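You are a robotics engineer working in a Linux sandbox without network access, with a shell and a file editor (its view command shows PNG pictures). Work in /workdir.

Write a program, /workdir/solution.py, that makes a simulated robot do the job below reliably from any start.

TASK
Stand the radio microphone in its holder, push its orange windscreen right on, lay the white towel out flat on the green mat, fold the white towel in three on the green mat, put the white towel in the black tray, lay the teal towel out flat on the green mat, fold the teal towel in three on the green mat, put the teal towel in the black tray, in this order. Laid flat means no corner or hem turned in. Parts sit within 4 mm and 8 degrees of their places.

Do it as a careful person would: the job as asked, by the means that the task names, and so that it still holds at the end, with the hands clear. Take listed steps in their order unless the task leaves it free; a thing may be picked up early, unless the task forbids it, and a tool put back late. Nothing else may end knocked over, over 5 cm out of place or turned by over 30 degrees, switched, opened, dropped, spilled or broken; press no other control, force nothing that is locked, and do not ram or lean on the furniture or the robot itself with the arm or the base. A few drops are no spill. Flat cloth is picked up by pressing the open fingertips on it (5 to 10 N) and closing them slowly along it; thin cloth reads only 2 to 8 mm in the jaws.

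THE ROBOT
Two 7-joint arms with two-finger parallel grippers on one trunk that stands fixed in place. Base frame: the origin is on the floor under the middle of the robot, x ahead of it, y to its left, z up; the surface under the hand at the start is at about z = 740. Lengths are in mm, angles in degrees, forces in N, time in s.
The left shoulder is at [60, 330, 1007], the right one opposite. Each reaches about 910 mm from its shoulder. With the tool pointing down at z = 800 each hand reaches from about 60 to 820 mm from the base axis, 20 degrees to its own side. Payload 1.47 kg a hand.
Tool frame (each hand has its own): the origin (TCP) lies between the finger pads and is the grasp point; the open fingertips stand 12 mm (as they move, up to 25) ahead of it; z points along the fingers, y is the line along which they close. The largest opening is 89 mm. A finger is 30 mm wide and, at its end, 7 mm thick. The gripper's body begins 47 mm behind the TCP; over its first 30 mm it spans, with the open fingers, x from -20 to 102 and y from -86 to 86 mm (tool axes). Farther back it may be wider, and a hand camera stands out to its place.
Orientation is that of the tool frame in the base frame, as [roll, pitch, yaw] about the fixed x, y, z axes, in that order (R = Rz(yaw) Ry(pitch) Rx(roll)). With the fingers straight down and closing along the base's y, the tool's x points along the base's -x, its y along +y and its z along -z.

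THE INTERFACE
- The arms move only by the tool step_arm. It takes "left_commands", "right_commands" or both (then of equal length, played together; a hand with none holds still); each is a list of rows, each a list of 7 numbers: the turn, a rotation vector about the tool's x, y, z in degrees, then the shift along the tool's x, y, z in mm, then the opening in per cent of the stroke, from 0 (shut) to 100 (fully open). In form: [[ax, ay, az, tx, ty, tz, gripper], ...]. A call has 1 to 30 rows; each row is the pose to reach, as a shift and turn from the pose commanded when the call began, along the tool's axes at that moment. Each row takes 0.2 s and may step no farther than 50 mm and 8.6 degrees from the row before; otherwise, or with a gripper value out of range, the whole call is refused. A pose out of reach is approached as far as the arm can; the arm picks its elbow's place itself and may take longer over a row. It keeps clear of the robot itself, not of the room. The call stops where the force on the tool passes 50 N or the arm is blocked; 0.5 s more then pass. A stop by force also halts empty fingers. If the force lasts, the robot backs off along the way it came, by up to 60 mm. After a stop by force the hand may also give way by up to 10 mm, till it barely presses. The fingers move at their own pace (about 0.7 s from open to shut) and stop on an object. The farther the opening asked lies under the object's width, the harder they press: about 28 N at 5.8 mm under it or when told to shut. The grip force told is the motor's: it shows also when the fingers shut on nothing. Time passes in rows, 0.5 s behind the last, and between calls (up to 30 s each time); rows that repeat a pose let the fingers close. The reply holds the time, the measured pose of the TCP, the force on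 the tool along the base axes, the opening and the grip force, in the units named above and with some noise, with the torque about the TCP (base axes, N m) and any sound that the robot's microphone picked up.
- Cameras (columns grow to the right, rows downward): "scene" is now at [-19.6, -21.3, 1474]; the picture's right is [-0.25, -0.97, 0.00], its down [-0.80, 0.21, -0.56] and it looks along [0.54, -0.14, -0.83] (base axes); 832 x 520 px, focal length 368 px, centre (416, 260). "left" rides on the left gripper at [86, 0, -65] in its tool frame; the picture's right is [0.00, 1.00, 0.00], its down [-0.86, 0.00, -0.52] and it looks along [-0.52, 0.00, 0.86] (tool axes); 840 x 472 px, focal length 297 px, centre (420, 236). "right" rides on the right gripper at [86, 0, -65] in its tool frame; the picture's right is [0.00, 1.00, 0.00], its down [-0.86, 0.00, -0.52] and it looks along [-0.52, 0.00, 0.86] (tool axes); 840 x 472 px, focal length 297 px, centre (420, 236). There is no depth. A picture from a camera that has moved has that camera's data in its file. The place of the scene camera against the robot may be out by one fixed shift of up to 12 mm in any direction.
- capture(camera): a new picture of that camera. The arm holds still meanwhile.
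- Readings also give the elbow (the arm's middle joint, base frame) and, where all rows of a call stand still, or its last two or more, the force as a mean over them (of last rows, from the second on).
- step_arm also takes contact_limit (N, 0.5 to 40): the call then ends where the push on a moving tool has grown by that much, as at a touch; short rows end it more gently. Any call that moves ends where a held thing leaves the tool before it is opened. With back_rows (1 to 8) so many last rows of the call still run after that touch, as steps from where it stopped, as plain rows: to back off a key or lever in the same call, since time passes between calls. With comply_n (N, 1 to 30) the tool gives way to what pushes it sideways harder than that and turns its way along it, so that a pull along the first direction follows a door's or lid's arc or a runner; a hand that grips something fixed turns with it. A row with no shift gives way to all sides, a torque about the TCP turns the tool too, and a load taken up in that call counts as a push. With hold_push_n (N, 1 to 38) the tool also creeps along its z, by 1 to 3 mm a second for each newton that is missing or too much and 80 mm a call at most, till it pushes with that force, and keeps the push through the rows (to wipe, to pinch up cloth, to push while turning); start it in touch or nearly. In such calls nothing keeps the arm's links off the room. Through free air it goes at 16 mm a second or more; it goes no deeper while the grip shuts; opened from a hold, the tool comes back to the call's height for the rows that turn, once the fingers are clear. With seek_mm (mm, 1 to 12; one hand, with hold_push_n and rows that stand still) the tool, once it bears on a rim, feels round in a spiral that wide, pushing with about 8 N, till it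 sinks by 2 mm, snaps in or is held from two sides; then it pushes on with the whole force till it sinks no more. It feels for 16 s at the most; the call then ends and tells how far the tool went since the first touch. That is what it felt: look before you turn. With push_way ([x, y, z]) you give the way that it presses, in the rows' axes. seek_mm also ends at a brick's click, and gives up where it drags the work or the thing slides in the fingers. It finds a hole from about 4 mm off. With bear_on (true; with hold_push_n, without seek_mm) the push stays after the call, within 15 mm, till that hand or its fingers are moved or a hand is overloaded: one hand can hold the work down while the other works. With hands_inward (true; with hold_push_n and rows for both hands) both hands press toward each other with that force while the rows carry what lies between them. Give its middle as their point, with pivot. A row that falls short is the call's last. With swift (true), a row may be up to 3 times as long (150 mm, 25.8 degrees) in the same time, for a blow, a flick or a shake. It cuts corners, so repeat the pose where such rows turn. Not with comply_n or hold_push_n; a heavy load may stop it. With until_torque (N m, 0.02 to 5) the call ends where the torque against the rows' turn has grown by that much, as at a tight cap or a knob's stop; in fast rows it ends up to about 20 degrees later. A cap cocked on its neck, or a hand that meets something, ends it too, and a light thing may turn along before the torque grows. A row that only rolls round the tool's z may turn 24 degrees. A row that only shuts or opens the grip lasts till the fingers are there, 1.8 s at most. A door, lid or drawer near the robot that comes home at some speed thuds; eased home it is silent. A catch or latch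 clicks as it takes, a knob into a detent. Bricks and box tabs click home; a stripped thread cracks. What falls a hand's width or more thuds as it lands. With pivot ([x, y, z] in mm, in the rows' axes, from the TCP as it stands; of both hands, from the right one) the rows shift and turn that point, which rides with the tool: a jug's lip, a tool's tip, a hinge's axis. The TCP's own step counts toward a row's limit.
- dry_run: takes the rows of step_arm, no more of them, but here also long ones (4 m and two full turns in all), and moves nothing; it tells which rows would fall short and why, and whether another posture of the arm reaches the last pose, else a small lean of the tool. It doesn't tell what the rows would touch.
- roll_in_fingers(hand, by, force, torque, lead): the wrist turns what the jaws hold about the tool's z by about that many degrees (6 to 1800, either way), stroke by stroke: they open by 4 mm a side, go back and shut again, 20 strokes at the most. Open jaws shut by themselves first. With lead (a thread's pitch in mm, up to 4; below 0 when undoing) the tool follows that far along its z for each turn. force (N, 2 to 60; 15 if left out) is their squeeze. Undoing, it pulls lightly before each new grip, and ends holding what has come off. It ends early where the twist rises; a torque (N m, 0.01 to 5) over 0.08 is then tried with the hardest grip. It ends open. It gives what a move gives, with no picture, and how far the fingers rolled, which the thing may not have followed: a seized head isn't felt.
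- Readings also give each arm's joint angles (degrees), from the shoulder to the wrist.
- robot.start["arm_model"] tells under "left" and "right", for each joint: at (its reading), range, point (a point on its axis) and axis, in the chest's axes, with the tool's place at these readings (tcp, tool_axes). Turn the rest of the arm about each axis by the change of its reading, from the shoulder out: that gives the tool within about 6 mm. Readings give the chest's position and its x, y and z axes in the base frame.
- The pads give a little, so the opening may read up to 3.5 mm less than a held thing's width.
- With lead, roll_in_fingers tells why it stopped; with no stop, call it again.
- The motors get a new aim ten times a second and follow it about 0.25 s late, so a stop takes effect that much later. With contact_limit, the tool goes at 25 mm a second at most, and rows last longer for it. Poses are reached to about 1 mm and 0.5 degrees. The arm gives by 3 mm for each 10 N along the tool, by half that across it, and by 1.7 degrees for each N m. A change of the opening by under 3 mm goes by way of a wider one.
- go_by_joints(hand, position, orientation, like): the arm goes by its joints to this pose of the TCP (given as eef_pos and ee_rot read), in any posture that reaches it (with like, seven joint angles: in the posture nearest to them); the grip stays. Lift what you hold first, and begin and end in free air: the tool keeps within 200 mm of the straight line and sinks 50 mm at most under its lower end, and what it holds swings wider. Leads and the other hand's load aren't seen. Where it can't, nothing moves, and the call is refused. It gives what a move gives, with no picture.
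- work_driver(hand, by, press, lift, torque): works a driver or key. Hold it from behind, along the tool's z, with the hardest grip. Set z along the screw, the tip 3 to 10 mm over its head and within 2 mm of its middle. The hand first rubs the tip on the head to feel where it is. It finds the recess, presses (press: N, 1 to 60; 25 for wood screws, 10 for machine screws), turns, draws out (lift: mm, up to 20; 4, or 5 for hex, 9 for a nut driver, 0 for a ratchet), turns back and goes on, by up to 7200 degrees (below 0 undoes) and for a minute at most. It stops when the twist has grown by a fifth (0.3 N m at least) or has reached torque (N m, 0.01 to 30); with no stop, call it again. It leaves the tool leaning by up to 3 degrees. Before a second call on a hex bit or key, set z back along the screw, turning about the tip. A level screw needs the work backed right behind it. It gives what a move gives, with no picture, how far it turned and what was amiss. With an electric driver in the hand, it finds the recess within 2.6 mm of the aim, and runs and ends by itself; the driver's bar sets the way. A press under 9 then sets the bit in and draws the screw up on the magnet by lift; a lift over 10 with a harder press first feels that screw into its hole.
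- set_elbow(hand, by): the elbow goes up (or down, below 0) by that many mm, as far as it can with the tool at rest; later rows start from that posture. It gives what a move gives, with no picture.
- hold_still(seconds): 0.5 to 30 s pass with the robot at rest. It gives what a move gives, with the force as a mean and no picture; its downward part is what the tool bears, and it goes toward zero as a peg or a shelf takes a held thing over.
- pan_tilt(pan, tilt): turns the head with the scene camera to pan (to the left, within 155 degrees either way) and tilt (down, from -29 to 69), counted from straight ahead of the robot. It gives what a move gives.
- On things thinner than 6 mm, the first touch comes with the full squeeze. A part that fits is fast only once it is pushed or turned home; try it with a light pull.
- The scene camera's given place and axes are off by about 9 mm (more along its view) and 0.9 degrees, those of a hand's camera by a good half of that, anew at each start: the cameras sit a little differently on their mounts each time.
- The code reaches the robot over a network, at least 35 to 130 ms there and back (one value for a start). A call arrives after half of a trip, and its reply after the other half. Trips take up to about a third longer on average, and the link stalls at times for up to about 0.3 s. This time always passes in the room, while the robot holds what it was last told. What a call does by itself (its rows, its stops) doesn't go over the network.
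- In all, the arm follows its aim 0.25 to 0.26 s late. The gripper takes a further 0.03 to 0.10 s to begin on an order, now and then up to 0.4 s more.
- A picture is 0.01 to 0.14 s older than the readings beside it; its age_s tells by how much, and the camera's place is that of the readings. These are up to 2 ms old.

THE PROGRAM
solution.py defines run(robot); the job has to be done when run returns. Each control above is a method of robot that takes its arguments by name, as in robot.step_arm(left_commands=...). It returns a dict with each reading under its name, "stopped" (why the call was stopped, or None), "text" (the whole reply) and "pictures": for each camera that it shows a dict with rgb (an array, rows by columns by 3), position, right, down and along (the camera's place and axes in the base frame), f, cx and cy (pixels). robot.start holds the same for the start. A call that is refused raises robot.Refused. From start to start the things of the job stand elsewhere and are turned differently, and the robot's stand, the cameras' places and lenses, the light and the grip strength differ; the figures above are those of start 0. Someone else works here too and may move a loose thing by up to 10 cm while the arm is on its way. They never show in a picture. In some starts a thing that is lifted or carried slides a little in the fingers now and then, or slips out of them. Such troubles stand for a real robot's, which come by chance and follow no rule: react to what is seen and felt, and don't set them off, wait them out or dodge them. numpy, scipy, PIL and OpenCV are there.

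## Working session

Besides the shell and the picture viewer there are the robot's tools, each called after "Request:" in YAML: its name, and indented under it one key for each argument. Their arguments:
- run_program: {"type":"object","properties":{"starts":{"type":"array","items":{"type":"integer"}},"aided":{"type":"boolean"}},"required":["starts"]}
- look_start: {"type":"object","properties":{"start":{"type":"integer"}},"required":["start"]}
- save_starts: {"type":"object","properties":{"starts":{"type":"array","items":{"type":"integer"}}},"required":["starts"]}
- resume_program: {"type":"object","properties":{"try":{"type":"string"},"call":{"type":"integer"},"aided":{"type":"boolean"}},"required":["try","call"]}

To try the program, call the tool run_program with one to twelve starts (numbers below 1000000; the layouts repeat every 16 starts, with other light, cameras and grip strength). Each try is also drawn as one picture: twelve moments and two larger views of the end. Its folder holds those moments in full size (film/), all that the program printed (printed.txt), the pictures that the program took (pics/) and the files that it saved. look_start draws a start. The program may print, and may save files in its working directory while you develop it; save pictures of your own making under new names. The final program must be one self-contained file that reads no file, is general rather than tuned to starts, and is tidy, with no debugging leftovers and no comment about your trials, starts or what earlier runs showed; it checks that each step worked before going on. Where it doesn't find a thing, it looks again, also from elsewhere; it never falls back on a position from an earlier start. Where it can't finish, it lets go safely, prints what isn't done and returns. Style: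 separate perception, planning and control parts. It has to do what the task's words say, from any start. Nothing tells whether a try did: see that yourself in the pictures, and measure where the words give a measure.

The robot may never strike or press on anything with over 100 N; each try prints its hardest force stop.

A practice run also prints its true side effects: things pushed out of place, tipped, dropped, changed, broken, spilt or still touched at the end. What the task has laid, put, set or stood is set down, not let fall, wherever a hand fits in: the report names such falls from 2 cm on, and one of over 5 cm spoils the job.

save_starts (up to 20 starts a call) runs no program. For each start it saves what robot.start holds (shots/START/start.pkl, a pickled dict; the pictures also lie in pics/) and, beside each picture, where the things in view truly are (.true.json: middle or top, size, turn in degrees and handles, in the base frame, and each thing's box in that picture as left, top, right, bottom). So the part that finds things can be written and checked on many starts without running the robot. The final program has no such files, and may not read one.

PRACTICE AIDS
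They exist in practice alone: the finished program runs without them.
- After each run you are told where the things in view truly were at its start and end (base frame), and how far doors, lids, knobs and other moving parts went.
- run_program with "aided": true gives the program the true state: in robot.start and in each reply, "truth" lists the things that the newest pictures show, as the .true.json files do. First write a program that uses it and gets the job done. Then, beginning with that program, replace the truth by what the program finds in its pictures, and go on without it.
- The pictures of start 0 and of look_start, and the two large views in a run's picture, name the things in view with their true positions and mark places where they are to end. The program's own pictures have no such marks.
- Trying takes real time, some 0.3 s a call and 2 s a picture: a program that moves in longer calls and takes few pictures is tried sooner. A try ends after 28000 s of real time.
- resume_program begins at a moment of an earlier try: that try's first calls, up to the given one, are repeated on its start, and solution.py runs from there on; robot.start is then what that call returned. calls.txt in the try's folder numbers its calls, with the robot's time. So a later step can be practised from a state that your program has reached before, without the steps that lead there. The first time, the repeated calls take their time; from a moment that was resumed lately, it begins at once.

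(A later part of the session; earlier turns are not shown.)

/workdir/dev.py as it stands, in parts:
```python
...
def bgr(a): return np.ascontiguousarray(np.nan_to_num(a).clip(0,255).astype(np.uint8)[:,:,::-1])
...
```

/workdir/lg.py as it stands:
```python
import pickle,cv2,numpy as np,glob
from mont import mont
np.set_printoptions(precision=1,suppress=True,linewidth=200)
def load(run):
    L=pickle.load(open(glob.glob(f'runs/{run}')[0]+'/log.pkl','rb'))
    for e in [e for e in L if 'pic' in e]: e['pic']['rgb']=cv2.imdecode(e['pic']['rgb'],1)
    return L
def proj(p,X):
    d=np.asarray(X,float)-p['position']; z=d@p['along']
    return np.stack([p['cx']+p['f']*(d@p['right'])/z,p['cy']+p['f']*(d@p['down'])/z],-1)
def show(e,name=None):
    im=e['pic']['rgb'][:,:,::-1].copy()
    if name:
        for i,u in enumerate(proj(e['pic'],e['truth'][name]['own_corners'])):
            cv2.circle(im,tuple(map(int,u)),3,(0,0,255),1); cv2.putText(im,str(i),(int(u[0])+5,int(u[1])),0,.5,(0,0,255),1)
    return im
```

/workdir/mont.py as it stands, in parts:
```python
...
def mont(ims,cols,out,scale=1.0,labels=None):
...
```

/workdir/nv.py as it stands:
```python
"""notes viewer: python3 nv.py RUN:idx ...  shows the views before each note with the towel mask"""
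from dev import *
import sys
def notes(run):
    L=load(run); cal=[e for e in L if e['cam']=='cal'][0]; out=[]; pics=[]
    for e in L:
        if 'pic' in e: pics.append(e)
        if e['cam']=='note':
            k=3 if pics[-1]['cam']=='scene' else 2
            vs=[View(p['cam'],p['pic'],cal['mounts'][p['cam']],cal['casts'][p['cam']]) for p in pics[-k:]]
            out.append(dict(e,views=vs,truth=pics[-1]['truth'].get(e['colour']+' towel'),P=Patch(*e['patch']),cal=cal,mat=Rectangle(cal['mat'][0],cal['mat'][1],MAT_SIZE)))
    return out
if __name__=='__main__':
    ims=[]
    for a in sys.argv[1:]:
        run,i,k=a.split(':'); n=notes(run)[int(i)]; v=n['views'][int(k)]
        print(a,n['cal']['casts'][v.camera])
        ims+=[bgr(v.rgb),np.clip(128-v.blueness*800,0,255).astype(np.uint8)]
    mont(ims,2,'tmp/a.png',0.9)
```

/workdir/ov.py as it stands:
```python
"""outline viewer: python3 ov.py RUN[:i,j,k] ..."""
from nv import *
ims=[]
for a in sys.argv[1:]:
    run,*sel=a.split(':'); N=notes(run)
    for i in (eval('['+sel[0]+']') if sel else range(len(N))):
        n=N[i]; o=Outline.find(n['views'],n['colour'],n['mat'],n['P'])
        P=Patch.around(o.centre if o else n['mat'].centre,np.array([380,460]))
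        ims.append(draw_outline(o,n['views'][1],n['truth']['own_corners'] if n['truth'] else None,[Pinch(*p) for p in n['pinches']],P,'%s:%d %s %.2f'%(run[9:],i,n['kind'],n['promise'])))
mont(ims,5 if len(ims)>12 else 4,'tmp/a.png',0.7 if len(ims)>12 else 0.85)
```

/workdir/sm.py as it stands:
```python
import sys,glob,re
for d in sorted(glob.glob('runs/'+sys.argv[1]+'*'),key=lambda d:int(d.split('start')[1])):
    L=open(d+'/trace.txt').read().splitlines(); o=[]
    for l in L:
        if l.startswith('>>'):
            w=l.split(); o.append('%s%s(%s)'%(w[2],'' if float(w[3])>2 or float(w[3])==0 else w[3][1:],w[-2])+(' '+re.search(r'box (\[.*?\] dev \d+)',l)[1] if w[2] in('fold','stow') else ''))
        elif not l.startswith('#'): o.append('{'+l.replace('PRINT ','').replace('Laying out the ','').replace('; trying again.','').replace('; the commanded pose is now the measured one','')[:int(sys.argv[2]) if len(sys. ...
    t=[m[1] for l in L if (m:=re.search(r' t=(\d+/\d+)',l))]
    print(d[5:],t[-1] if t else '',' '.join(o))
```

Request:
run_program:
  starts: [2,3,5,7,8,9,10,11,12,13,14,15]
  aided: true

```text
start 2: the program ran to its end; ended at 50 s after 35 calls; force stops 0; side effects: none; picture: runs/008_start2/film.png
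truly, at the start (base frame, mm): microphone holder middle [736.0, -153.0, 775.0], turned -86.0 degrees; radio microphone middle [666.0, -120.0, 764.0], turned 180.0 degrees; foam windscreen middle [830.0, -15.0, 765.0], turned -49.0 degrees; white towel middle [417.0, -517.0, 762.0], its own corners [[500.0, -508.0, 769.0], [415.0, -479.0, 742.0], [475.0, -439.0, 743.0], [370.0, -658.0, 750.0]], 26% lying open; green mat top [425.0, -120.0, 740.0], turned 90.0 degrees; stage tray top [384.0, 380.0, 744.0], turned -95.0 degrees; teal towel middle [309.0, -751.0, 754.0], its own corners [[393.0, -810.0, 743.0], [321.0, -743.0, 742.0], [168.0, -621.0, 739.0], [264.0, -895.0, 743.0]], 48% lying open; vocal board middle [705.0, -120.0, 747.0], turned -90.0 degrees; black tray middle [384.0, 380.0, 752.0], turned -95.0 degrees; blue t-shirt middle [795.0, -614.0, 800.0], its own corners (two of the hem, then the upper outer ends) [[705.0, -589.0, 746.0], [752.0, -605.0, 745.0], [689.0, -636.0, 760.0], [722.0, -653.0, 745.0]], the middle of its top edge [828.0, -633.0, 842.0], 9% lying open; laundry tub middle [785.0, -613.0, 780.0], turned -90.0 degrees
truly, at the end (base frame, mm): microphone holder middle [736.0, -153.0, 775.0], turned -86.0 degrees; radio microphone middle [666.0, -120.0, 764.0], turned 180.0 degrees; foam windscreen middle [830.0, -15.0, 765.0], turned -49.0 degrees; white towel middle [417.0, -517.0, 762.0], its own corners [[500.0, -508.0, 769.0], [415.0, -479.0, 742.0], [475.0, -439.0, 743.0], [370.0, -658.0, 750.0]], 26% lying open; green mat top [425.0, -120.0, 740.0], turned 90.0 degrees; stage tray top [384.0, 380.0, 744.0], turned -95.0 degrees; teal towel middle [309.0, -751.0, 754.0], its own corners [[393.0, -810.0, 743.0], [321.0, -743.0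, 742.0], [168.0, -621.0, 739.0], [264.0, -895.0, 743.0]], 48% lying open; black tray middle [384.0, 380.0, 752.0], turned -95.0 degrees

start 3: the program ran to its end; ended at 52 s after 35 calls; force stops 0; side effects: none; picture: runs/008_start3/film.png
truly, at the start (base frame, mm): microphone holder middle [764.0, -246.0, 773.0], turned -169.0 degrees; radio microphone middle [666.0, -120.0, 764.0], turned 180.0 degrees; foam windscreen middle [769.0, -47.0, 777.0], turned 125.0 degrees; white towel middle [401.0, -515.0, 763.0], its own corners [[483.0, -507.0, 767.0], [397.0, -489.0, 743.0], [451.0, -446.0, 766.0], [372.0, -652.0, 744.0]], 25% lying open; green mat top [425.0, -120.0, 740.0], turned 90.0 degrees; stage tray top [333.0, 337.0, 744.0], turned -89.0 degrees; teal towel middle [410.0, -824.0, 755.0], its own corners [[500.0, -862.0, 743.0], [427.0, -801.0, 743.0], [253.0, -723.0, 743.0], [401.0, -947.0, 774.0]], 45% lying open; black tray middle [333.0, 337.0, 752.0], turned -89.0 degrees; vocal board middle [705.0, -120.0, 747.0], turned -90.0 degrees
truly, at the end (base frame, mm): microphone holder middle [764.0, -246.0, 773.0], turned -169.0 degrees; radio microphone middle [666.0, -120.0, 764.0], turned 180.0 degrees; foam windscreen middle [769.0, -47.0, 777.0], turned 125.0 degrees; white towel middle [401.0, -515.0, 763.0], its own corners [[483.0, -507.0, 767.0], [397.0, -489.0, 743.0], [451.0, -446.0, 766.0], [372.0, -652.0, 744.0]], 25% lying open; green mat top [425.0, -120.0, 740.0], turned 90.0 degrees; stage tray top [333.0, 337.0, 744.0], turned -89.0 degrees; teal towel middle [410.0, -824.0, 755.0], its own corners [[500.0, -862.0, 743.0], [427.0, -801.0, 743.0], [253.0, -723.0, 743.0], [401.0, -947.0, 774.0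]], 45% lying open; black tray middle [333.0, 337.0, 752.0], turned -89.0 degrees

start 5: the program ran to its end; ended at 51 s after 35 calls; force stops 0; side effects: none; picture: runs/008_start5/film.png
truly, at the start (base frame, mm): microphone holder middle [738.0, -189.0, 775.0], turned -77.0 degrees; radio microphone middle [666.0, -117.0, 764.0], turned 166.0 degrees; foam windscreen middle [811.0, -82.0, 773.0], turned 159.0 degrees; white towel middle [400.0, -492.0, 763.0], its own corners [[481.0, -483.0, 767.0], [395.0, -467.0, 743.0], [450.0, -424.0, 766.0], [379.0, -630.0, 745.0]], 25% lying open; green mat top [425.0, -70.0, 740.0], turned 90.0 degrees; stage tray top [373.0, 439.0, 744.0], turned -106.0 degrees; teal towel middle [341.0, -711.0, 756.0], its own corners [[434.0, -751.0, 743.0], [360.0, -692.0, 742.0], [182.0, -614.0, 743.0], [330.0, -859.0, 743.0]], 47% lying open; vocal board middle [704.0, -127.0, 747.0], turned -104.0 degrees; black tray middle [373.0, 439.0, 752.0], turned -106.0 degrees
truly, at the end (base frame, mm): microphone holder middle [738.0, -189.0, 775.0], turned -77.0 degrees; radio microphone middle [666.0, -117.0, 764.0], turned 166.0 degrees; foam windscreen middle [811.0, -82.0, 773.0], turned 159.0 degrees; white towel middle [400.0, -492.0, 763.0], its own corners [[481.0, -483.0, 767.0], [395.0, -467.0, 743.0], [450.0, -424.0, 766.0], [379.0, -630.0, 745.0]], 25% lying open; green mat top [425.0, -70.0, 740.0], turned 90.0 degrees; stage tray top [373.0, 439.0, 744.0], turned -106.0 degrees; teal towel middle [341.0, -711.0, 756.0], its own corners [[434.0, -751.0, 743.0], [360.0, -692.0, 742.0], [182.0, -614.0, 743.0], [330.0, -859.0, 743.0]], 47% lying open; black tray middle [373.0, 439.0,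 752.0], turned -106.0 degrees

start 7: the program ran to its end; ended at 48 s after 35 calls; force stops 0; side effects: none; picture: runs/008_start7/film.png
truly, at the start (base frame, mm): microphone holder middle [762.0, -276.0, 775.0], turned -83.0 degrees; radio microphone middle [663.0, -160.0, 764.0], turned 175.0 degrees; foam windscreen middle [769.0, 49.0, 769.0], turned -90.0 degrees; white towel middle [355.0, -576.0, 762.0], its own corners [[464.0, -589.0, 758.0], [364.0, -542.0, 742.0], [415.0, -517.0, 748.0], [311.0, -686.0, 743.0]], 28% lying open; green mat top [425.0, -170.0, 740.0], turned 90.0 degrees; stage tray top [331.0, 279.0, 744.0], turned -91.0 degrees; teal towel middle [454.0, -820.0, 756.0], its own corners [[550.0, -845.0, 743.0], [467.0, -798.0, 742.0], [283.0, -750.0, 743.0], [472.0, -964.0, 743.0]], 45% lying open; vocal board middle [702.0, -163.0, 747.0], turned -95.0 degrees; red t-shirt middle [788.0, 318.0, 790.0], its own corners (two of the hem, then the upper outer ends) [[911.0, 321.0, 746.0], [774.0, 308.0, 745.0], [902.0, 377.0, 745.0], [857.0, 261.0, 745.0]], the middle of its top edge [652.0, 351.0, 748.0], 11% lying open; black tray middle [331.0, 279.0, 752.0], turned -91.0 degrees
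truly, at the end (base frame, mm): microphone holder middle [762.0, -276.0, 775.0], turned -83.0 degrees; radio microphone middle [663.0, -160.0, 764.0], turned 175.0 degrees; foam windscreen middle [769.0, 49.0, 769.0], turned -90.0 degrees; white towel middle [355.0, -576.0, 762.0], its own corners [[464.0, -589.0, 758.0], [364.0, -542.0, 742.0], [415.0, -517.0, 748.0], [311.0, -686.0, 743.0]], 28% lying open; green mat top [425.0, -170.0, 740.0], turned 90.0 degrees; stage tray top [331.0, 279.0, 744.0], turned -91.0 degrees; teal towel middle [454.0, -820.0, 756.0], its own corners [[550.0, -845.0, 743.0], [467.0, -798.0, 742.0], [283.0, -750.0, 743.0], [472.0, -964.0, 743.0]], 45% lying open; black tray middle [331.0, 279.0, 752.0], turned -91.0 degrees

start 8: the program ran to its end; ended at 48 s after 35 calls; force stops 0; side effects: none; picture: runs/008_start8/film.png
truly, at the start (base frame, mm): microphone holder middle [790.0, -213.0, 775.0], turned 111.0 degrees; radio microphone middle [670.0, -121.0, 764.0], turned -174.0 degrees; foam windscreen middle [725.0, -41.0, 777.0], turned -150.0 degrees; white towel middle [311.0, -509.0, 763.0], its own corners [[390.0, -497.0, 765.0], [307.0, -475.0, 742.0], [359.0, -436.0, 743.0], [272.0, -649.0, 747.0]], 25% lying open; green mat top [425.0, -120.0, 740.0], turned 90.0 degrees; stage tray top [333.0, 338.0, 744.0], turned -87.0 degrees; teal towel middle [358.0, -801.0, 756.0], its own corners [[458.0, -824.0, 743.0], [373.0, -776.0, 743.0], [222.0, -684.0, 746.0], [397.0, -887.0, 754.0]], 37% lying open; vocal board middle [709.0, -116.0, 747.0], turned -84.0 degrees; black tray middle [333.0, 338.0, 752.0], turned -87.0 degrees
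truly, at the end (base frame, mm): microphone holder middle [790.0, -213.0, 775.0], turned 111.0 degrees; radio microphone middle [670.0, -121.0, 764.0], turned -174.0 degrees; foam windscreen middle [725.0, -41.0, 777.0], turned -150.0 degrees; white towel middle [311.0, -509.0, 763.0], its own corners [[390.0, -497.0, 765.0], [307.0, -475.0, 742.0], [359.0, -436.0, 743.0], [272.0, -649.0, 747.0]], 25% lying open; green mat top [425.0, -120.0, 740.0], turned 90.0 degrees; stage tray top [333.0, 338.0, 744.0], turned -87.0 degrees; teal towel middle [358.0, -801.0, 756.0], its own corners [[458.0, -824.0, 743.0], [373.0, -776.0, 743.0], [222.0, -684.0, 746.0], [397.0, -887.0, 754.0]], 37% lying open; black tray middle [333.0, 338.0, 752.0], turned -87.0 degrees

start 9: the program ran to its end; ended at 50 s after 35 calls; force stops 0; side effects: none; picture: runs/008_start9/film.png
truly, at the start (base frame, mm): microphone holder middle [732.0, -182.0, 774.0], turned -90.0 degrees; radio microphone middle [663.0, -63.0, 764.0], turned -180.0 degrees; foam windscreen middle [842.0, -123.0, 768.0], turned 10.0 degrees; white towel middle [318.0, -477.0, 763.0], its own corners [[409.0, -521.0, 766.0], [324.0, -448.0, 742.0], [384.0, -419.0, 747.0], [253.0, -605.0, 745.0]], 27% lying open; green mat top [425.0, -70.0, 740.0], turned 90.0 degrees; stage tray top [335.0, 373.0, 744.0], turned -89.0 degrees; teal towel middle [449.0, -779.0, 757.0], its own corners [[549.0, -793.0, 743.0], [460.0, -753.0, 743.0], [304.0, -670.0, 753.0], [509.0, -858.0, 757.0]], 33% lying open; black tray middle [335.0, 373.0, 752.0], turned -89.0 degrees; vocal board middle [702.0, -62.0, 747.0], turned -90.0 degrees
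truly, at the end (base frame, mm): microphone holder middle [732.0, -182.0, 774.0], turned -90.0 degrees; radio microphone middle [663.0, -63.0, 764.0], turned -180.0 degrees; foam windscreen middle [842.0, -123.0, 768.0], turned 10.0 degrees; white towel middle [318.0, -477.0, 763.0], its own corners [[409.0, -521.0, 766.0], [324.0, -448.0, 742.0], [384.0, -419.0, 747.0], [253.0, -605.0, 745.0]], 27% lying open; green mat top [425.0, -70.0, 740.0], turned 90.0 degrees; stage tray top [335.0, 373.0, 744.0], turned -89.0 degrees; teal towel middle [449.0, -779.0, 757.0], its own corners [[549.0, -793.0, 743.0], [460.0, -753.0, 743.0], [304.0, -670.0, 753.0], [509.0, -858.0, 757.0]], 33% lying open; black tray middle [335.0, 373.0, 752.0], turned -89.0 degrees

start 10: the program ran to its end; ended at 709 s after 373 calls; force stops 0; side effects: none; picture: runs/008_start10/film.png
truly, at the start (base frame, mm): microphone holder middle [749.0, -230.0, 773.0], turned 97.0 degrees; radio microphone middle [673.0, -89.0, 764.0], turned 170.0 degrees; foam windscreen middle [822.0, 53.0, 768.0], turned -152.0 degrees; white towel middle [340.0, -496.0, 762.0], its own corners [[443.0, -500.0, 746.0], [344.0, -468.0, 742.0], [383.0, -442.0, 750.0], [278.0, -623.0, 746.0]], 27% lying open; green mat top [425.0, -120.0, 740.0], turned 90.0 degrees; stage tray top [332.0, 360.0, 744.0], turned -91.0 degrees; teal towel middle [361.0, -809.0, 756.0], its own corners [[454.0, -850.0, 743.0], [372.0, -794.0, 742.0], [200.0, -714.0, 743.0], [354.0, -947.0, 759.0]], 47% lying open; black tray middle [332.0, 360.0, 752.0], turned -91.0 degrees
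truly, at the end (base frame, mm): microphone holder middle [749.0, -230.0, 773.0], turned 97.0 degrees; radio microphone middle [673.0, -89.0, 764.0], turned 170.0 degrees; foam windscreen middle [822.0, 53.0, 768.0], turned -152.0 degrees; white towel middle [380.0, 366.0, 754.0], its own corners [[425.0, 497.0, 754.0], [343.0, 508.0, 769.0], [346.0, 233.0, 764.0], [406.0, 221.0, 757.0]], 35% lying open; green mat top [425.0, -120.0, 740.0], turned 90.0 degrees; stage tray top [332.0, 360.0, 744.0], turned -91.0 degrees; teal towel middle [270.0, 355.0, 755.0], its own corners [[310.0, 218.0, 753.0], [232.0, 215.0, 772.0], [227.0, 499.0, 769.0], [304.0, 494.0, 753.0]], 33% lying open; black tray middle [332.0, 360.0, 752.0], turned -91.0 degrees

start 11: the program ran to its end; ended at 50 s after 35 calls; force stops 0; side effects: none; picture: runs/008_start11/film.png
truly, at the start (base frame, mm): microphone holder middle [769.0, -202.0, 772.0], turned 137.0 degrees; radio microphone middle [664.0, -80.0, 764.0], turned -172.0 degrees; foam windscreen middle [757.0, 13.0, 777.0], turned -51.0 degrees; white towel middle [428.0, -420.0, 763.0], its own corners [[509.0, -411.0, 772.0], [422.0, -394.0, 743.0], [475.0, -349.0, 765.0], [406.0, -561.0, 744.0]], 26% lying open; green mat top [425.0, -20.0, 740.0], turned 90.0 degrees; stage tray top [437.0, 494.0, 744.0], turned -82.0 degrees; teal towel middle [369.0, -673.0, 755.0], its own corners [[464.0, -702.0, 743.0], [385.0, -650.0, 743.0], [200.0, -598.0, 743.0], [377.0, -820.0, 743.0]], 47% lying open; black tray middle [437.0, 494.0, 752.0], turned -82.0 degrees
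truly, at the end (base frame, mm): microphone holder middle [769.0, -202.0, 772.0], turned 137.0 degrees; radio microphone middle [664.0, -80.0, 764.0], turned -172.0 degrees; foam windscreen middle [757.0, 13.0, 777.0], turned -51.0 degrees; white towel middle [428.0, -420.0, 763.0], its own corners [[509.0, -411.0, 772.0], [422.0, -394.0, 743.0], [475.0, -349.0, 765.0], [406.0, -561.0, 744.0]], 26% lying open; green mat top [425.0, -20.0, 740.0], turned 90.0 degrees; stage tray top [437.0, 494.0, 744.0], turned -82.0 degrees; teal towel middle [369.0, -673.0, 755.0], its own corners [[464.0, -702.0, 743.0], [385.0, -650.0, 743.0], [200.0, -598.0, 743.0], [377.0, -820.0, 743.0]], 47% lying open; black tray middle [437.0, 494.0, 752.0], turned -82.0 degrees

start 12: the program ran to its end; ended at 53 s after 35 calls; force stops 0; side effects: none; picture: runs/008_start12/film.png
truly, at the start (base frame, mm): microphone holder middle [737.0, -137.0, 774.0], turned 97.0 degrees; radio microphone middle [657.0, -18.0, 764.0], turned -177.0 degrees; foam windscreen middle [869.0, -25.0, 768.0], turned 103.0 degrees; white towel middle [342.0, -405.0, 764.0], its own corners [[441.0, -429.0, 747.0], [344.0, -376.0, 742.0], [403.0, -354.0, 760.0], [277.0, -535.0, 746.0]], 26% lying open; green mat top [425.0, -20.0, 740.0], turned 90.0 degrees; stage tray top [415.0, 494.0, 744.0], turned -87.0 degrees; teal towel middle [389.0, -742.0, 757.0], its own corners [[490.0, -763.0, 743.0], [407.0, -715.0, 743.0], [252.0, -635.0, 752.0], [392.0, -847.0, 790.0]], 39% lying open; vocal board middle [696.0, -16.0, 747.0], turned -87.0 degrees
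truly, at the end (base frame, mm): microphone holder middle [737.0, -137.0, 774.0], turned 97.0 degrees; radio microphone middle [657.0, -18.0, 764.0], turned -177.0 degrees; foam windscreen middle [869.0, -25.0, 768.0], turned 103.0 degrees; white towel middle [342.0, -405.0, 764.0], its own corners [[441.0, -429.0, 747.0], [344.0, -376.0, 742.0], [403.0, -354.0, 760.0], [277.0, -535.0, 746.0]], 26% lying open; green mat top [425.0, -20.0, 740.0], turned 90.0 degrees; stage tray top [415.0, 494.0, 744.0], turned -87.0 degrees; teal towel middle [389.0, -742.0, 757.0], its own corners [[490.0, -763.0, 743.0], [407.0, -715.0, 743.0], [252.0, -635.0, 752.0], [392.0, -847.0, 790.0]], 39% lying open; black tray middle [415.0, 494.0, 752.0], turned -87.0 degrees

start 13: the program ran to its end; ended at 414 s after 186 calls; force stops 0; side effects: none; picture: runs/008_start13/film.png
truly, at the start (base frame, mm): microphone holder middle [798.0, -85.0, 773.0], turned -122.0 degrees; radio microphone middle [671.0, -11.0, 764.0], turned 177.0 degrees; foam windscreen middle [727.0, 168.0, 764.0], turned -53.0 degrees; white towel middle [404.0, -424.0, 762.0], its own corners [[506.0, -424.0, 761.0], [411.0, -390.0, 742.0], [479.0, -375.0, 757.0], [274.0, -517.0, 748.0]], 33% lying open; green mat top [425.0, -20.0, 740.0], turned 90.0 degrees; stage tray top [335.0, 430.0, 744.0], turned -90.0 degrees; teal towel middle [358.0, -650.0, 756.0], its own corners [[448.0, -686.0, 743.0], [375.0, -631.0, 743.0], [196.0, -567.0, 743.0], [354.0, -795.0, 743.0]], 45% lying open; black tray middle [335.0, 430.0, 752.0], turned -90.0 degrees; vocal board middle [711.0, -12.0, 747.0], turned -93.0 degrees
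truly, at the end (base frame, mm): microphone holder middle [798.0, -85.0, 773.0], turned -122.0 degrees; radio microphone middle [671.0, -11.0, 764.0], turned 177.0 degrees; foam windscreen middle [727.0, 168.0, 764.0], turned -53.0 degrees; white towel middle [407.0, 54.0, 752.0], its own corners [[516.0, 37.0, 745.0], [299.0, 39.0, 777.0], [433.0, 6.0, 756.0], [556.0, -45.0, 749.0]], 48% lying open; green mat top [425.0, -20.0, 740.0], turned 90.0 degrees; stage tray top [335.0, 430.0, 744.0], turned -90.0 degrees; teal towel middle [358.0, -650.0, 756.0], its own corners [[448.0, -686.0, 743.0], [375.0, -631.0, 743.0], [196.0, -567.0, 743.0], [354.0, -795.0, 743.0]], 45% lying open; black tray middle [335.0, 430.0, 752.0], turned -90.0 degrees

start 14: the program ran to its end; ended at 654 s after 321 calls; force stops 2, the hardest at 53 N; side effects: none; picture: runs/008_start14/film.png
truly, at the start (base frame, mm): microphone holder middle [762.0, -209.0, 775.0], turned 68.0 degrees; radio microphone middle [653.0, -129.0, 764.0], turned -175.0 degrees; foam windscreen middle [848.0, -103.0, 768.0], turned 142.0 degrees; white towel middle [417.0, -500.0, 763.0], its own corners [[522.0, -518.0, 759.0], [412.0, -475.0, 742.0], [467.0, -426.0, 770.0], [401.0, -642.0, 745.0]], 27% lying open; green mat top [425.0, -120.0, 740.0], turned 90.0 degrees; stage tray top [448.0, 395.0, 744.0], turned -91.0 degrees; teal towel middle [425.0, -779.0, 756.0], its own corners [[509.0, -817.0, 743.0], [428.0, -770.0, 742.0], [291.0, -714.0, 743.0], [427.0, -918.0, 743.0]], 41% lying open; black tray middle [448.0, 395.0, 752.0], turned -91.0 degrees; vocal board middle [692.0, -126.0, 747.0], turned -85.0 degrees
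truly, at the end (base frame, mm): microphone holder middle [762.0, -209.0, 775.0], turned 68.0 degrees; radio microphone middle [653.0, -129.0, 764.0], turned -175.0 degrees; foam windscreen middle [848.0, -103.0, 768.0], turned 142.0 degrees; white towel middle [499.0, 399.0, 754.0], its own corners [[537.0, 546.0, 751.0], [460.0, 540.0, 775.0], [467.0, 252.0, 762.0], [535.0, 258.0, 759.0]], 35% lying open; green mat top [425.0, -120.0, 740.0], turned 90.0 degrees; stage tray top [448.0, 395.0, 744.0], turned -91.0 degrees; teal towel middle [438.0, -68.0, 752.0], its own corners [[465.0, -81.0, 748.0], [334.0, -239.0, 767.0], [490.0, -110.0, 743.0], [392.0, 31.0, 749.0]], 46% lying open

start 15: the program ran to its end; ended at 49 s after 35 calls; force stops 0; side effects: none; picture: runs/008_start15/film.png
truly, at the start (base frame, mm): microphone holder middle [747.0, -134.0, 775.0], turned -104.0 degrees; radio microphone middle [652.0, -73.0, 764.0], turned 174.0 degrees; foam windscreen middle [784.0, 42.0, 773.0], turned 105.0 degrees; white towel middle [401.0, -469.0, 763.0], its own corners [[504.0, -487.0, 753.0], [396.0, -443.0, 743.0], [448.0, -399.0, 767.0], [375.0, -607.0, 747.0]], 27% lying open; green mat top [425.0, -70.0, 740.0], turned 90.0 degrees; stage tray top [396.0, 433.0, 744.0], turned -103.0 degrees; teal towel middle [334.0, -786.0, 756.0], its own corners [[429.0, -827.0, 743.0], [347.0, -773.0, 742.0], [175.0, -691.0, 743.0], [326.0, -897.0, 773.0]], 45% lying open; black tray middle [396.0, 433.0, 752.0], turned -103.0 degrees; vocal board middle [691.0, -77.0, 747.0], turned -96.0 degrees
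truly, at the end (base frame, mm): microphone holder middle [747.0, -134.0, 775.0], turned -104.0 degrees; radio microphone middle [652.0, -73.0, 764.0], turned 174.0 degrees; foam windscreen middle [784.0, 42.0, 773.0], turned 105.0 degrees; white towel middle [401.0, -469.0, 763.0], its own corners [[504.0, -487.0, 753.0], [396.0, -443.0, 743.0], [448.0, -399.0, 767.0], [375.0, -607.0, 747.0]], 27% lying open; green mat top [425.0, -70.0, 740.0], turned 90.0 degrees; stage tray top [396.0, 433.0, 744.0], turned -103.0 degrees; teal towel middle [334.0, -786.0, 756.0], its own corners [[429.0, -827.0, 743.0], [347.0, -773.0, 742.0], [175.0, -691.0, 743.0], [326.0, -897.0, 773.0]], 45% lying open; black tray middle [396.0, 433.0, 752.0], turned -103.0 degrees
```

```bash
cd /workdir; python3 sm.py 008
```

```text
008_start2 50/68 {VARIANT 3 30.0 0} {EXC move:830 < look_from:865 < survey:961 < lay_flat:1138 < run:1220 < run:1265 <run_path>.Trouble: the right hand fell short}
008_start3 52/70 {VARIANT 3 38.0 0} {EXC move:830 < look_from:865 < survey:961 < lay_flat:1138 < run:1220 < run:1265 <run_path>.Trouble: the right hand fell short}
008_start5 51/70 {VARIANT 1 30.0 0} {EXC move:830 < look_from:865 < survey:961 < lay_flat:1138 < run:1220 < run:1265 <run_path>.Trouble: the right hand fell short}
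008_start7 48/77 {VARIANT 2 38.0 0} {EXC move:830 < look_from:865 < survey:961 < lay_flat:1138 < run:1220 < run:1265 <run_path>.Trouble: the right hand fell short}
008_start8 48/67 {VARIANT 1 38.0 0} {EXC move:830 < look_from:865 < survey:961 < lay_flat:1138 < run:1220 < run:1265 <run_path>.Trouble: the right hand fell short}
008_start9 50/72 {VARIANT 1 30.0 0} {EXC move:830 < look_from:865 < survey:961 < lay_flat:1138 < run:1220 < run:1265 <run_path>.Trouble: the right hand fell short}
008_start10 709/2173 {VARIANT 1 38.0 0} hang.17(0.27) corners.58(0.36) corners.07(0.66) {white towel: stopped in row 8 (right hand): the held thing left the tool} hang.13(0.3) hem.98(0.51) fold(1.0) [296.8 296.7] dev 4 fold(0.69) [205.9 298.5] dev 7 stow(0.36) [103.6 293.2] dev 9 end(0.35) {VARIANT 2 30.0 0} hang.20(0.47) hem.90(0.48) hem.94(0.6) hem.94(0.92) corners.02(0.51) hang.19(0.36) corners.00(0.83) fold(1.0) [296.8 297.9] dev 7 fold(0.68) [196.1 295.6] dev 8 stow(0.34) [ 93.4 289.3] dev 5 end(0.33)
008_start11 50/70 {VARIANT 2 38.0 0} {EXC move:830 < look_from:865 < survey:961 < lay_flat:1138 < run:1220 < run:1265 <run_path>.Trouble: the right hand fell short}
008_start12 53/71 {VARIANT 3 30.0 0} {EXC move:830 < look_from:865 < survey:961 < lay_flat:1138 < run:1220 < run:1265 <run_path>.Trouble: the right hand fell short}
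008_start13 414/1256 {VARIANT 3 38.0 0} hang.20(0.33) hem.67(0.72) hem.99(0.81) hem.73(0.53) hang.19(0.37) corners.09(0.7) {white towel: the left hand does not hold the white towel} hem.99(0.7) hem.96(0.73) {EXC lay_flat:1147 < run:1220 < run:1265 <run_path>.Trouble: the white towel would not lie flat}
008_start14 653/2024 {VARIANT 0 30.0 0} hang.18(0.27) corners.94(0.47) hem.85(0.46) corners.08(0.8) hem.86(0.51) fold(1.0) [297.2 295.4] dev 8 fold(0.68) [197.2 297.3] dev 5 stow(0.36) [ 98.3 296.4] dev 4 end(0.35) {VARIANT 1 38.0 0} hang.19(0.41) hang.12(0.44) hem.89(0.44) hem.98(0.55) {teal towel: stopped in row 9 (left hand): the force on the tool passed its limit at 51 N (the readings are from after the stop)} hem.80(0.41) {teal towel: stopped in row 30 (left hand): the force on the tool passed its limit at 53 N (the readings are from after the stop) (hand on the other arm)} hang.16(0.38) hang.12(0.37) hang.15(0.41) {EXC lay_flat:1147 < run:1220 < run:1265 <run_path>.Trouble: the teal towel would not lie flat}
008_start15 49/68 {VARIANT 2 38.0 0} {EXC move:830 < look_from:865 < survey:961 < lay_flat:1138 < run:1220 < run:1265 <run_path>.Trouble: the right hand fell short}
```

```bash
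cd /workdir && grep step runs/008_start2/trace.txt | tail -5 | cut -c1-330; grep -h "short" runs/008*/trace.txt | grep '^#' | sed -E 's/ f\[[^]]*\]//g; s/hand out of reach, approached as far as the arm can//' | cut -c1-260 | head -16; grep -B4 "passed its limit" runs/008_start14/trace.txt | grep '^#' | cut -c1-250
```

```text
#23 step10 t=34/44  R [592.0, -33.5, 864.7] q49,48,5,98,85,-59,-70 f[-0.2, 0.5, -0.7] gap 88.8/0 
#26 step21 t=39/53  L [477.7, 128.5, 1108.1] q-0,-8,16,106,21,78,102 f[0.3, 0.9, 0.0] gap 88.7/0 R [480.1, -366.7, 1106.1] q-47,34,62,64,168,-94,-81 f[1.3, -0.1, 0.3] gap 88.8/0 
#31 step9 t=43/61  L [397.8, 440.3, 1060.4] q-16,-18,-11,120,13,86,62 f[0.9, -0.2, 0.4] gap 88.7/0 
#32 step15 t=47/64  R [368.3, -470.8, 1117.7] q-85,8,86,96,148,-90,-176 f[-0.4, 0.1, 0.6] gap 88.8/0 
#35 step7 t=50/68  R [334.3, -551.2, 1107.9] q-104,32,108,98,137,-95,-175 f[0.2, 0.4, -0.6] gap 88.8/0 right hand out of reach, approached as far as the arm can: row 4 (row 4: joint 6, 7 at its end (1 is at the shoulder); short by 34.0 mm and 5.0 degrees)
#72 dry left hand would fall short: row 1, 2 (row 1: joint 7 at its end (1 is at the shoulder); short by 56.0 mm and 13.0 degrees; another posture of the arm 
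#244 dry right hand would fall short: row 1, 2 (row 1: the arm would meet the robot's body; short by 18.0 mm and 3.0 degrees; another posture of the arm reache
#35 step7 t=50/70  R [342.2, -519.1, 1115.2] q-100,23,102,97,142,-94,-175 gap 88.6/0 right : row 3 (row 3: joint 6, 7 at its end (1 is at the shoulder); short by 31.0 mm and 4.0 degrees)
#35 step7 t=53/71  R [339.4, -545.1, 1110.4] q-102,30,105,97,138,-95,-175 gap 88.8/0 right : row 3 (row 3: joint 6, 7 at its end (1 is at the shoulder); short by 13.0 mm and 2.0 degrees)
#165 dry left hand would fall short: row 1, 2 (row 1: the arm would meet the robot's body; short by 24.0 mm and 4.0 degrees; another posture of the arm reaches
#89 dry left hand would fall short: row 1, 2 (row 1: joint 7 at its end (1 is at the shoulder); short by 77.0 mm and 15.0 degrees; another posture of the arm 
#240 dry left hand would fall short: row 1, 2 (row 1: the arm would meet the robot's body; short by 6.0 mm and 2.0 degrees; another posture of the arm reaches 
#35 step7 t=49/68  R [355.8, -525.7, 1116.5] q-91,20,93,95,139,-94,-175 gap 88.8/0 right : row 2 (row 2: joint 6, 7 at its end (1 is at the shoulder); short by 32.0 mm and 4.0 degrees)
#35 step7 t=50/68  R [334.3, -551.2, 1107.9] q-104,32,108,98,137,-95,-175 gap 88.8/0 right : row 4 (row 4: joint 6, 7 at its end (1 is at the shoulder); short by 34.0 mm and 5.0 degrees)
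#35 step7 t=52/70  R [349.8, -530.6, 1115.0] q-95,23,98,95,139,-95,-176 gap 88.8/0 right : row 2 (row 2: joint 6, 7 at its end (1 is at the shoulder); short by 12.0 mm and 2.0 degrees)
#35 step7 t=51/70  R [337.6, -493.1, 1116.6] q-100,19,102,97,147,-95,-176 gap 88.8/0 right : row 3 (row 3: joint 6, 7 at its end (1 is at the shoulder); short by 23.0 mm and 3.0 degrees)
#26 step22 t=38/60  L [477.7, 80.9, 1107.4] q1,-6,20,103,20,76,108 gap 88.8/0 R [479.9, -409.1, 1100.9] q-48,34,54,62,171,-95,-92 gap 88.8/0 right : row 21 (row 21: joint 6 at its end (1 is at the shoulder); short by 5.0 mm and 1.0 degrees)
#35 step7 t=48/77  R [352.4, -396.0, 1121.7] q60,1,-59,96,162,-93,-176 gap 88.8/0 right : row 2 (row 2: joint 6, 7 at its end (1 is at the shoulder); short by 24.0 mm and 3.0 degrees)
#35 step7 t=48/67  R [348.8, -527.6, 1115.5] q-96,23,99,96,140,-94,-175 gap 88.7/0 right : row 2 (row 2: joint 6, 7 at its end (1 is at the shoulder); short by 9.0 mm and 1.0 degrees)
#35 step7 t=50/72  R [328.9, -545.3, 1107.8] q-106,33,110,98,138,-95,-175 gap 88.8/0 right : row 4 (row 4: joint 6, 7 at its end (1 is at the shoulder); short by 22.0 mm and 3.0 degrees)
#245 step2 t=474/1416 {'hold_push_n': 7} L [305.0, 64.8, 767.1] q76,5,-28,152,6,24,-136 f[-0.7, 0.1, 4.4] gap 41.5/0 R [476.9, -84.0, 766.8] q153,-42,-120,122,-51,48,116 f[-0.0, -0.8, 5.8] gap 42.3/0 
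#246 step5 t=482/1449 {'hold_push_n': 7} L [305.6, 64.7, 768.0] q76,5,-28,152,6,24,-136 f[-0.1, -0.8, 7.1] gap 5.1/18 R [476.9, -83.6, 768.1] q153,-42,-120,122,-51,48,116 f[-0.8, -0.6, 7.1] gap 7.5/6 
#247 step3 t=483/1459  L [304.6, 66.2, 779.7] q76,2,-28,152,2,26,-134 f[0.2, -0.3, 0.2] gap 4.8/17 R [476.1, -83.5, 779.4] q151,-40,-118,122,-50,49,115 f[0.6, 0.3, 0.1] gap 4.3/28 
#248 step30 t=490/1496  L [246.7, 34.1, 1027.4] q44,-27,11,132,6,73,76 f[2.4, -26.1, -0.2] gap 5.3/18 R [286.7, -146.6, 1024.0] q88,-50,-35,140,-26,83,146 f[-2.7, 27.3, -0.3] gap 4.3/28 
#249 step10 t=492/1513  L [226.1, 15.5, 1068.8] q34,-29,21,126,12,79,129 f[-1.4, -10.9, 0.0] gap 5.3/18 R [236.3, -158.5, 1067.3] q84,-56,-24,139,-19,91,157 f[1.4, 10.9, 0.2] gap 3.9/28 stops so far: 1, the hardest at 51 N | stopped in row 9 (left ha
#262 step2 t=518/1591 {'hold_push_n': 7} L [276.1, -62.1, 767.7] q56,17,5,133,-2,30,-161 f[-0.0, -0.0, 1.5] gap 42.5/0 R [448.6, -137.8, 771.7] q130,-58,-101,131,-70,62,74 f[0.6, 0.2, 2.3] gap 41.9/0 stops so far: 1, the hardest at 51 N
#263 step2 t=519/1595 {'hold_push_n': 7} L [276.6, -62.9, 766.9] q56,17,5,133,-3,30,-161 f[-0.8, 1.0, 4.7] gap 42.5/1 R [448.7, -137.7, 770.4] q130,-58,-101,131,-70,62,74 f[-0.1, -0.1, 3.4] gap 41.9/0 stops so far: 1, the hardest at 51 N
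#264 step5 t=527/1636 {'hold_push_n': 7} L [277.6, -63.4, 767.8] q56,17,4,133,-3,30,-160 f[0.9, 0.8, 7.0] gap 7.1/5 R [448.9, -136.6, 772.2] q130,-58,-101,131,-70,62,74 f[-0.2, 1.0, 7.2] gap 10.2/26 stops so far: 1, the hardest at 51 N
#265 step3 t=528/1642  L [275.9, -62.7, 779.5] q56,15,5,133,-3,32,-161 f[0.4, -0.3, -0.4] gap 6.7/4 R [448.5, -137.9, 783.0] q129,-57,-99,131,-68,63,73 f[-0.4, -0.6, -0.6] gap 9.4/24 stops so far: 1, the hardest at 51 N
#266 step30 t=535/1677  L [451.4, -49.7, 990.8] q55,11,-10,100,-4,66,1 f[-0.8, -2.4, -1.0] gap 6.7/4 R [561.2, -156.4, 994.7] q143,-42,-100,88,-38,91,105 f[-0.6, 1.4, -1.1] gap 8.8/23 stops so far: 2, the hardest at 53 N | stopped in row 30 (left han
```

```bash
cd /workdir && python3 ov.py 008_start10:1,2,3,4,9,10,11,12,13,14,15 008_start13:1,2,3,4,5,6,7 008_start14:1,2,3,4,10,11,12,13,14,15,16
```

```text
(no output)
```

View /workdir/tmp/a.png

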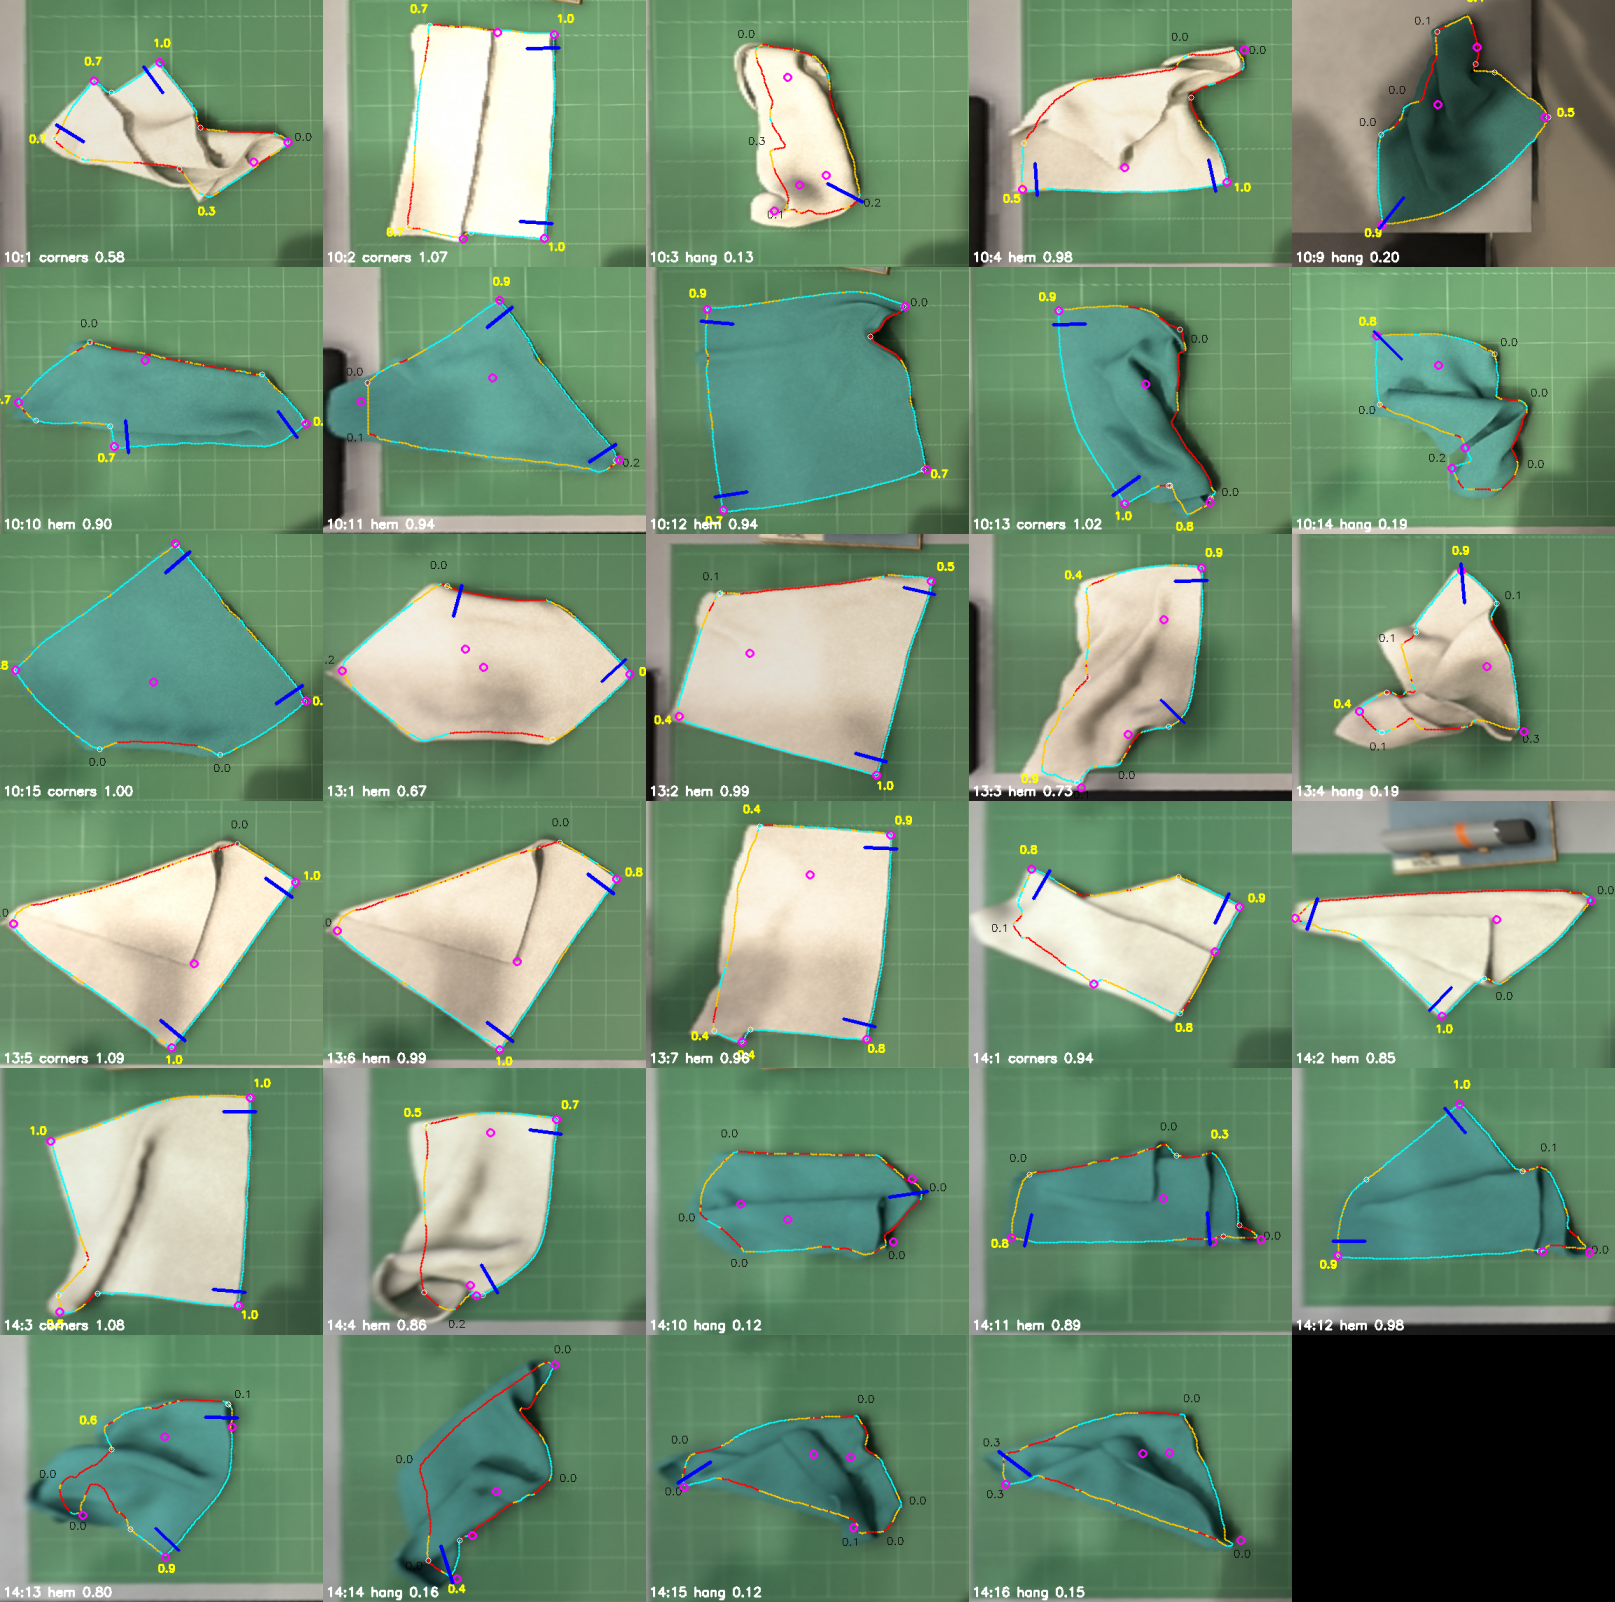

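```bash
cd /workdir && python3 - <<'E'
from dev import *
ims=[];lab=[]
for run in ('008_start10','008_start14'):
    L=load(run)
    for i,e in enumerate(L):
        if e['cam']=='note' and e['kind']=='end':
            for p in (L[i-6],L[i-2],L[i-1]): ims.append(bgr(p['pic']['rgb'])[0:380,170:670]); lab.append(run[4:]+' %d'%p['n'])
mont(ims,3,'tmp/a.png',1.0,lab)
ims=[]
for run in ('008_start2','008_start7','008_start11'):
    L=load(run); k=[i for i,e in enumerate(L) if e['cam']=='cal'][0]
    ims+=[bgr(p['pic']['rgb'])[20:320,170:570] for p in L[k+1:k+5]]
mont(ims,4,'tmp/b.png',1.0)
E
```

```text
(no output)
```

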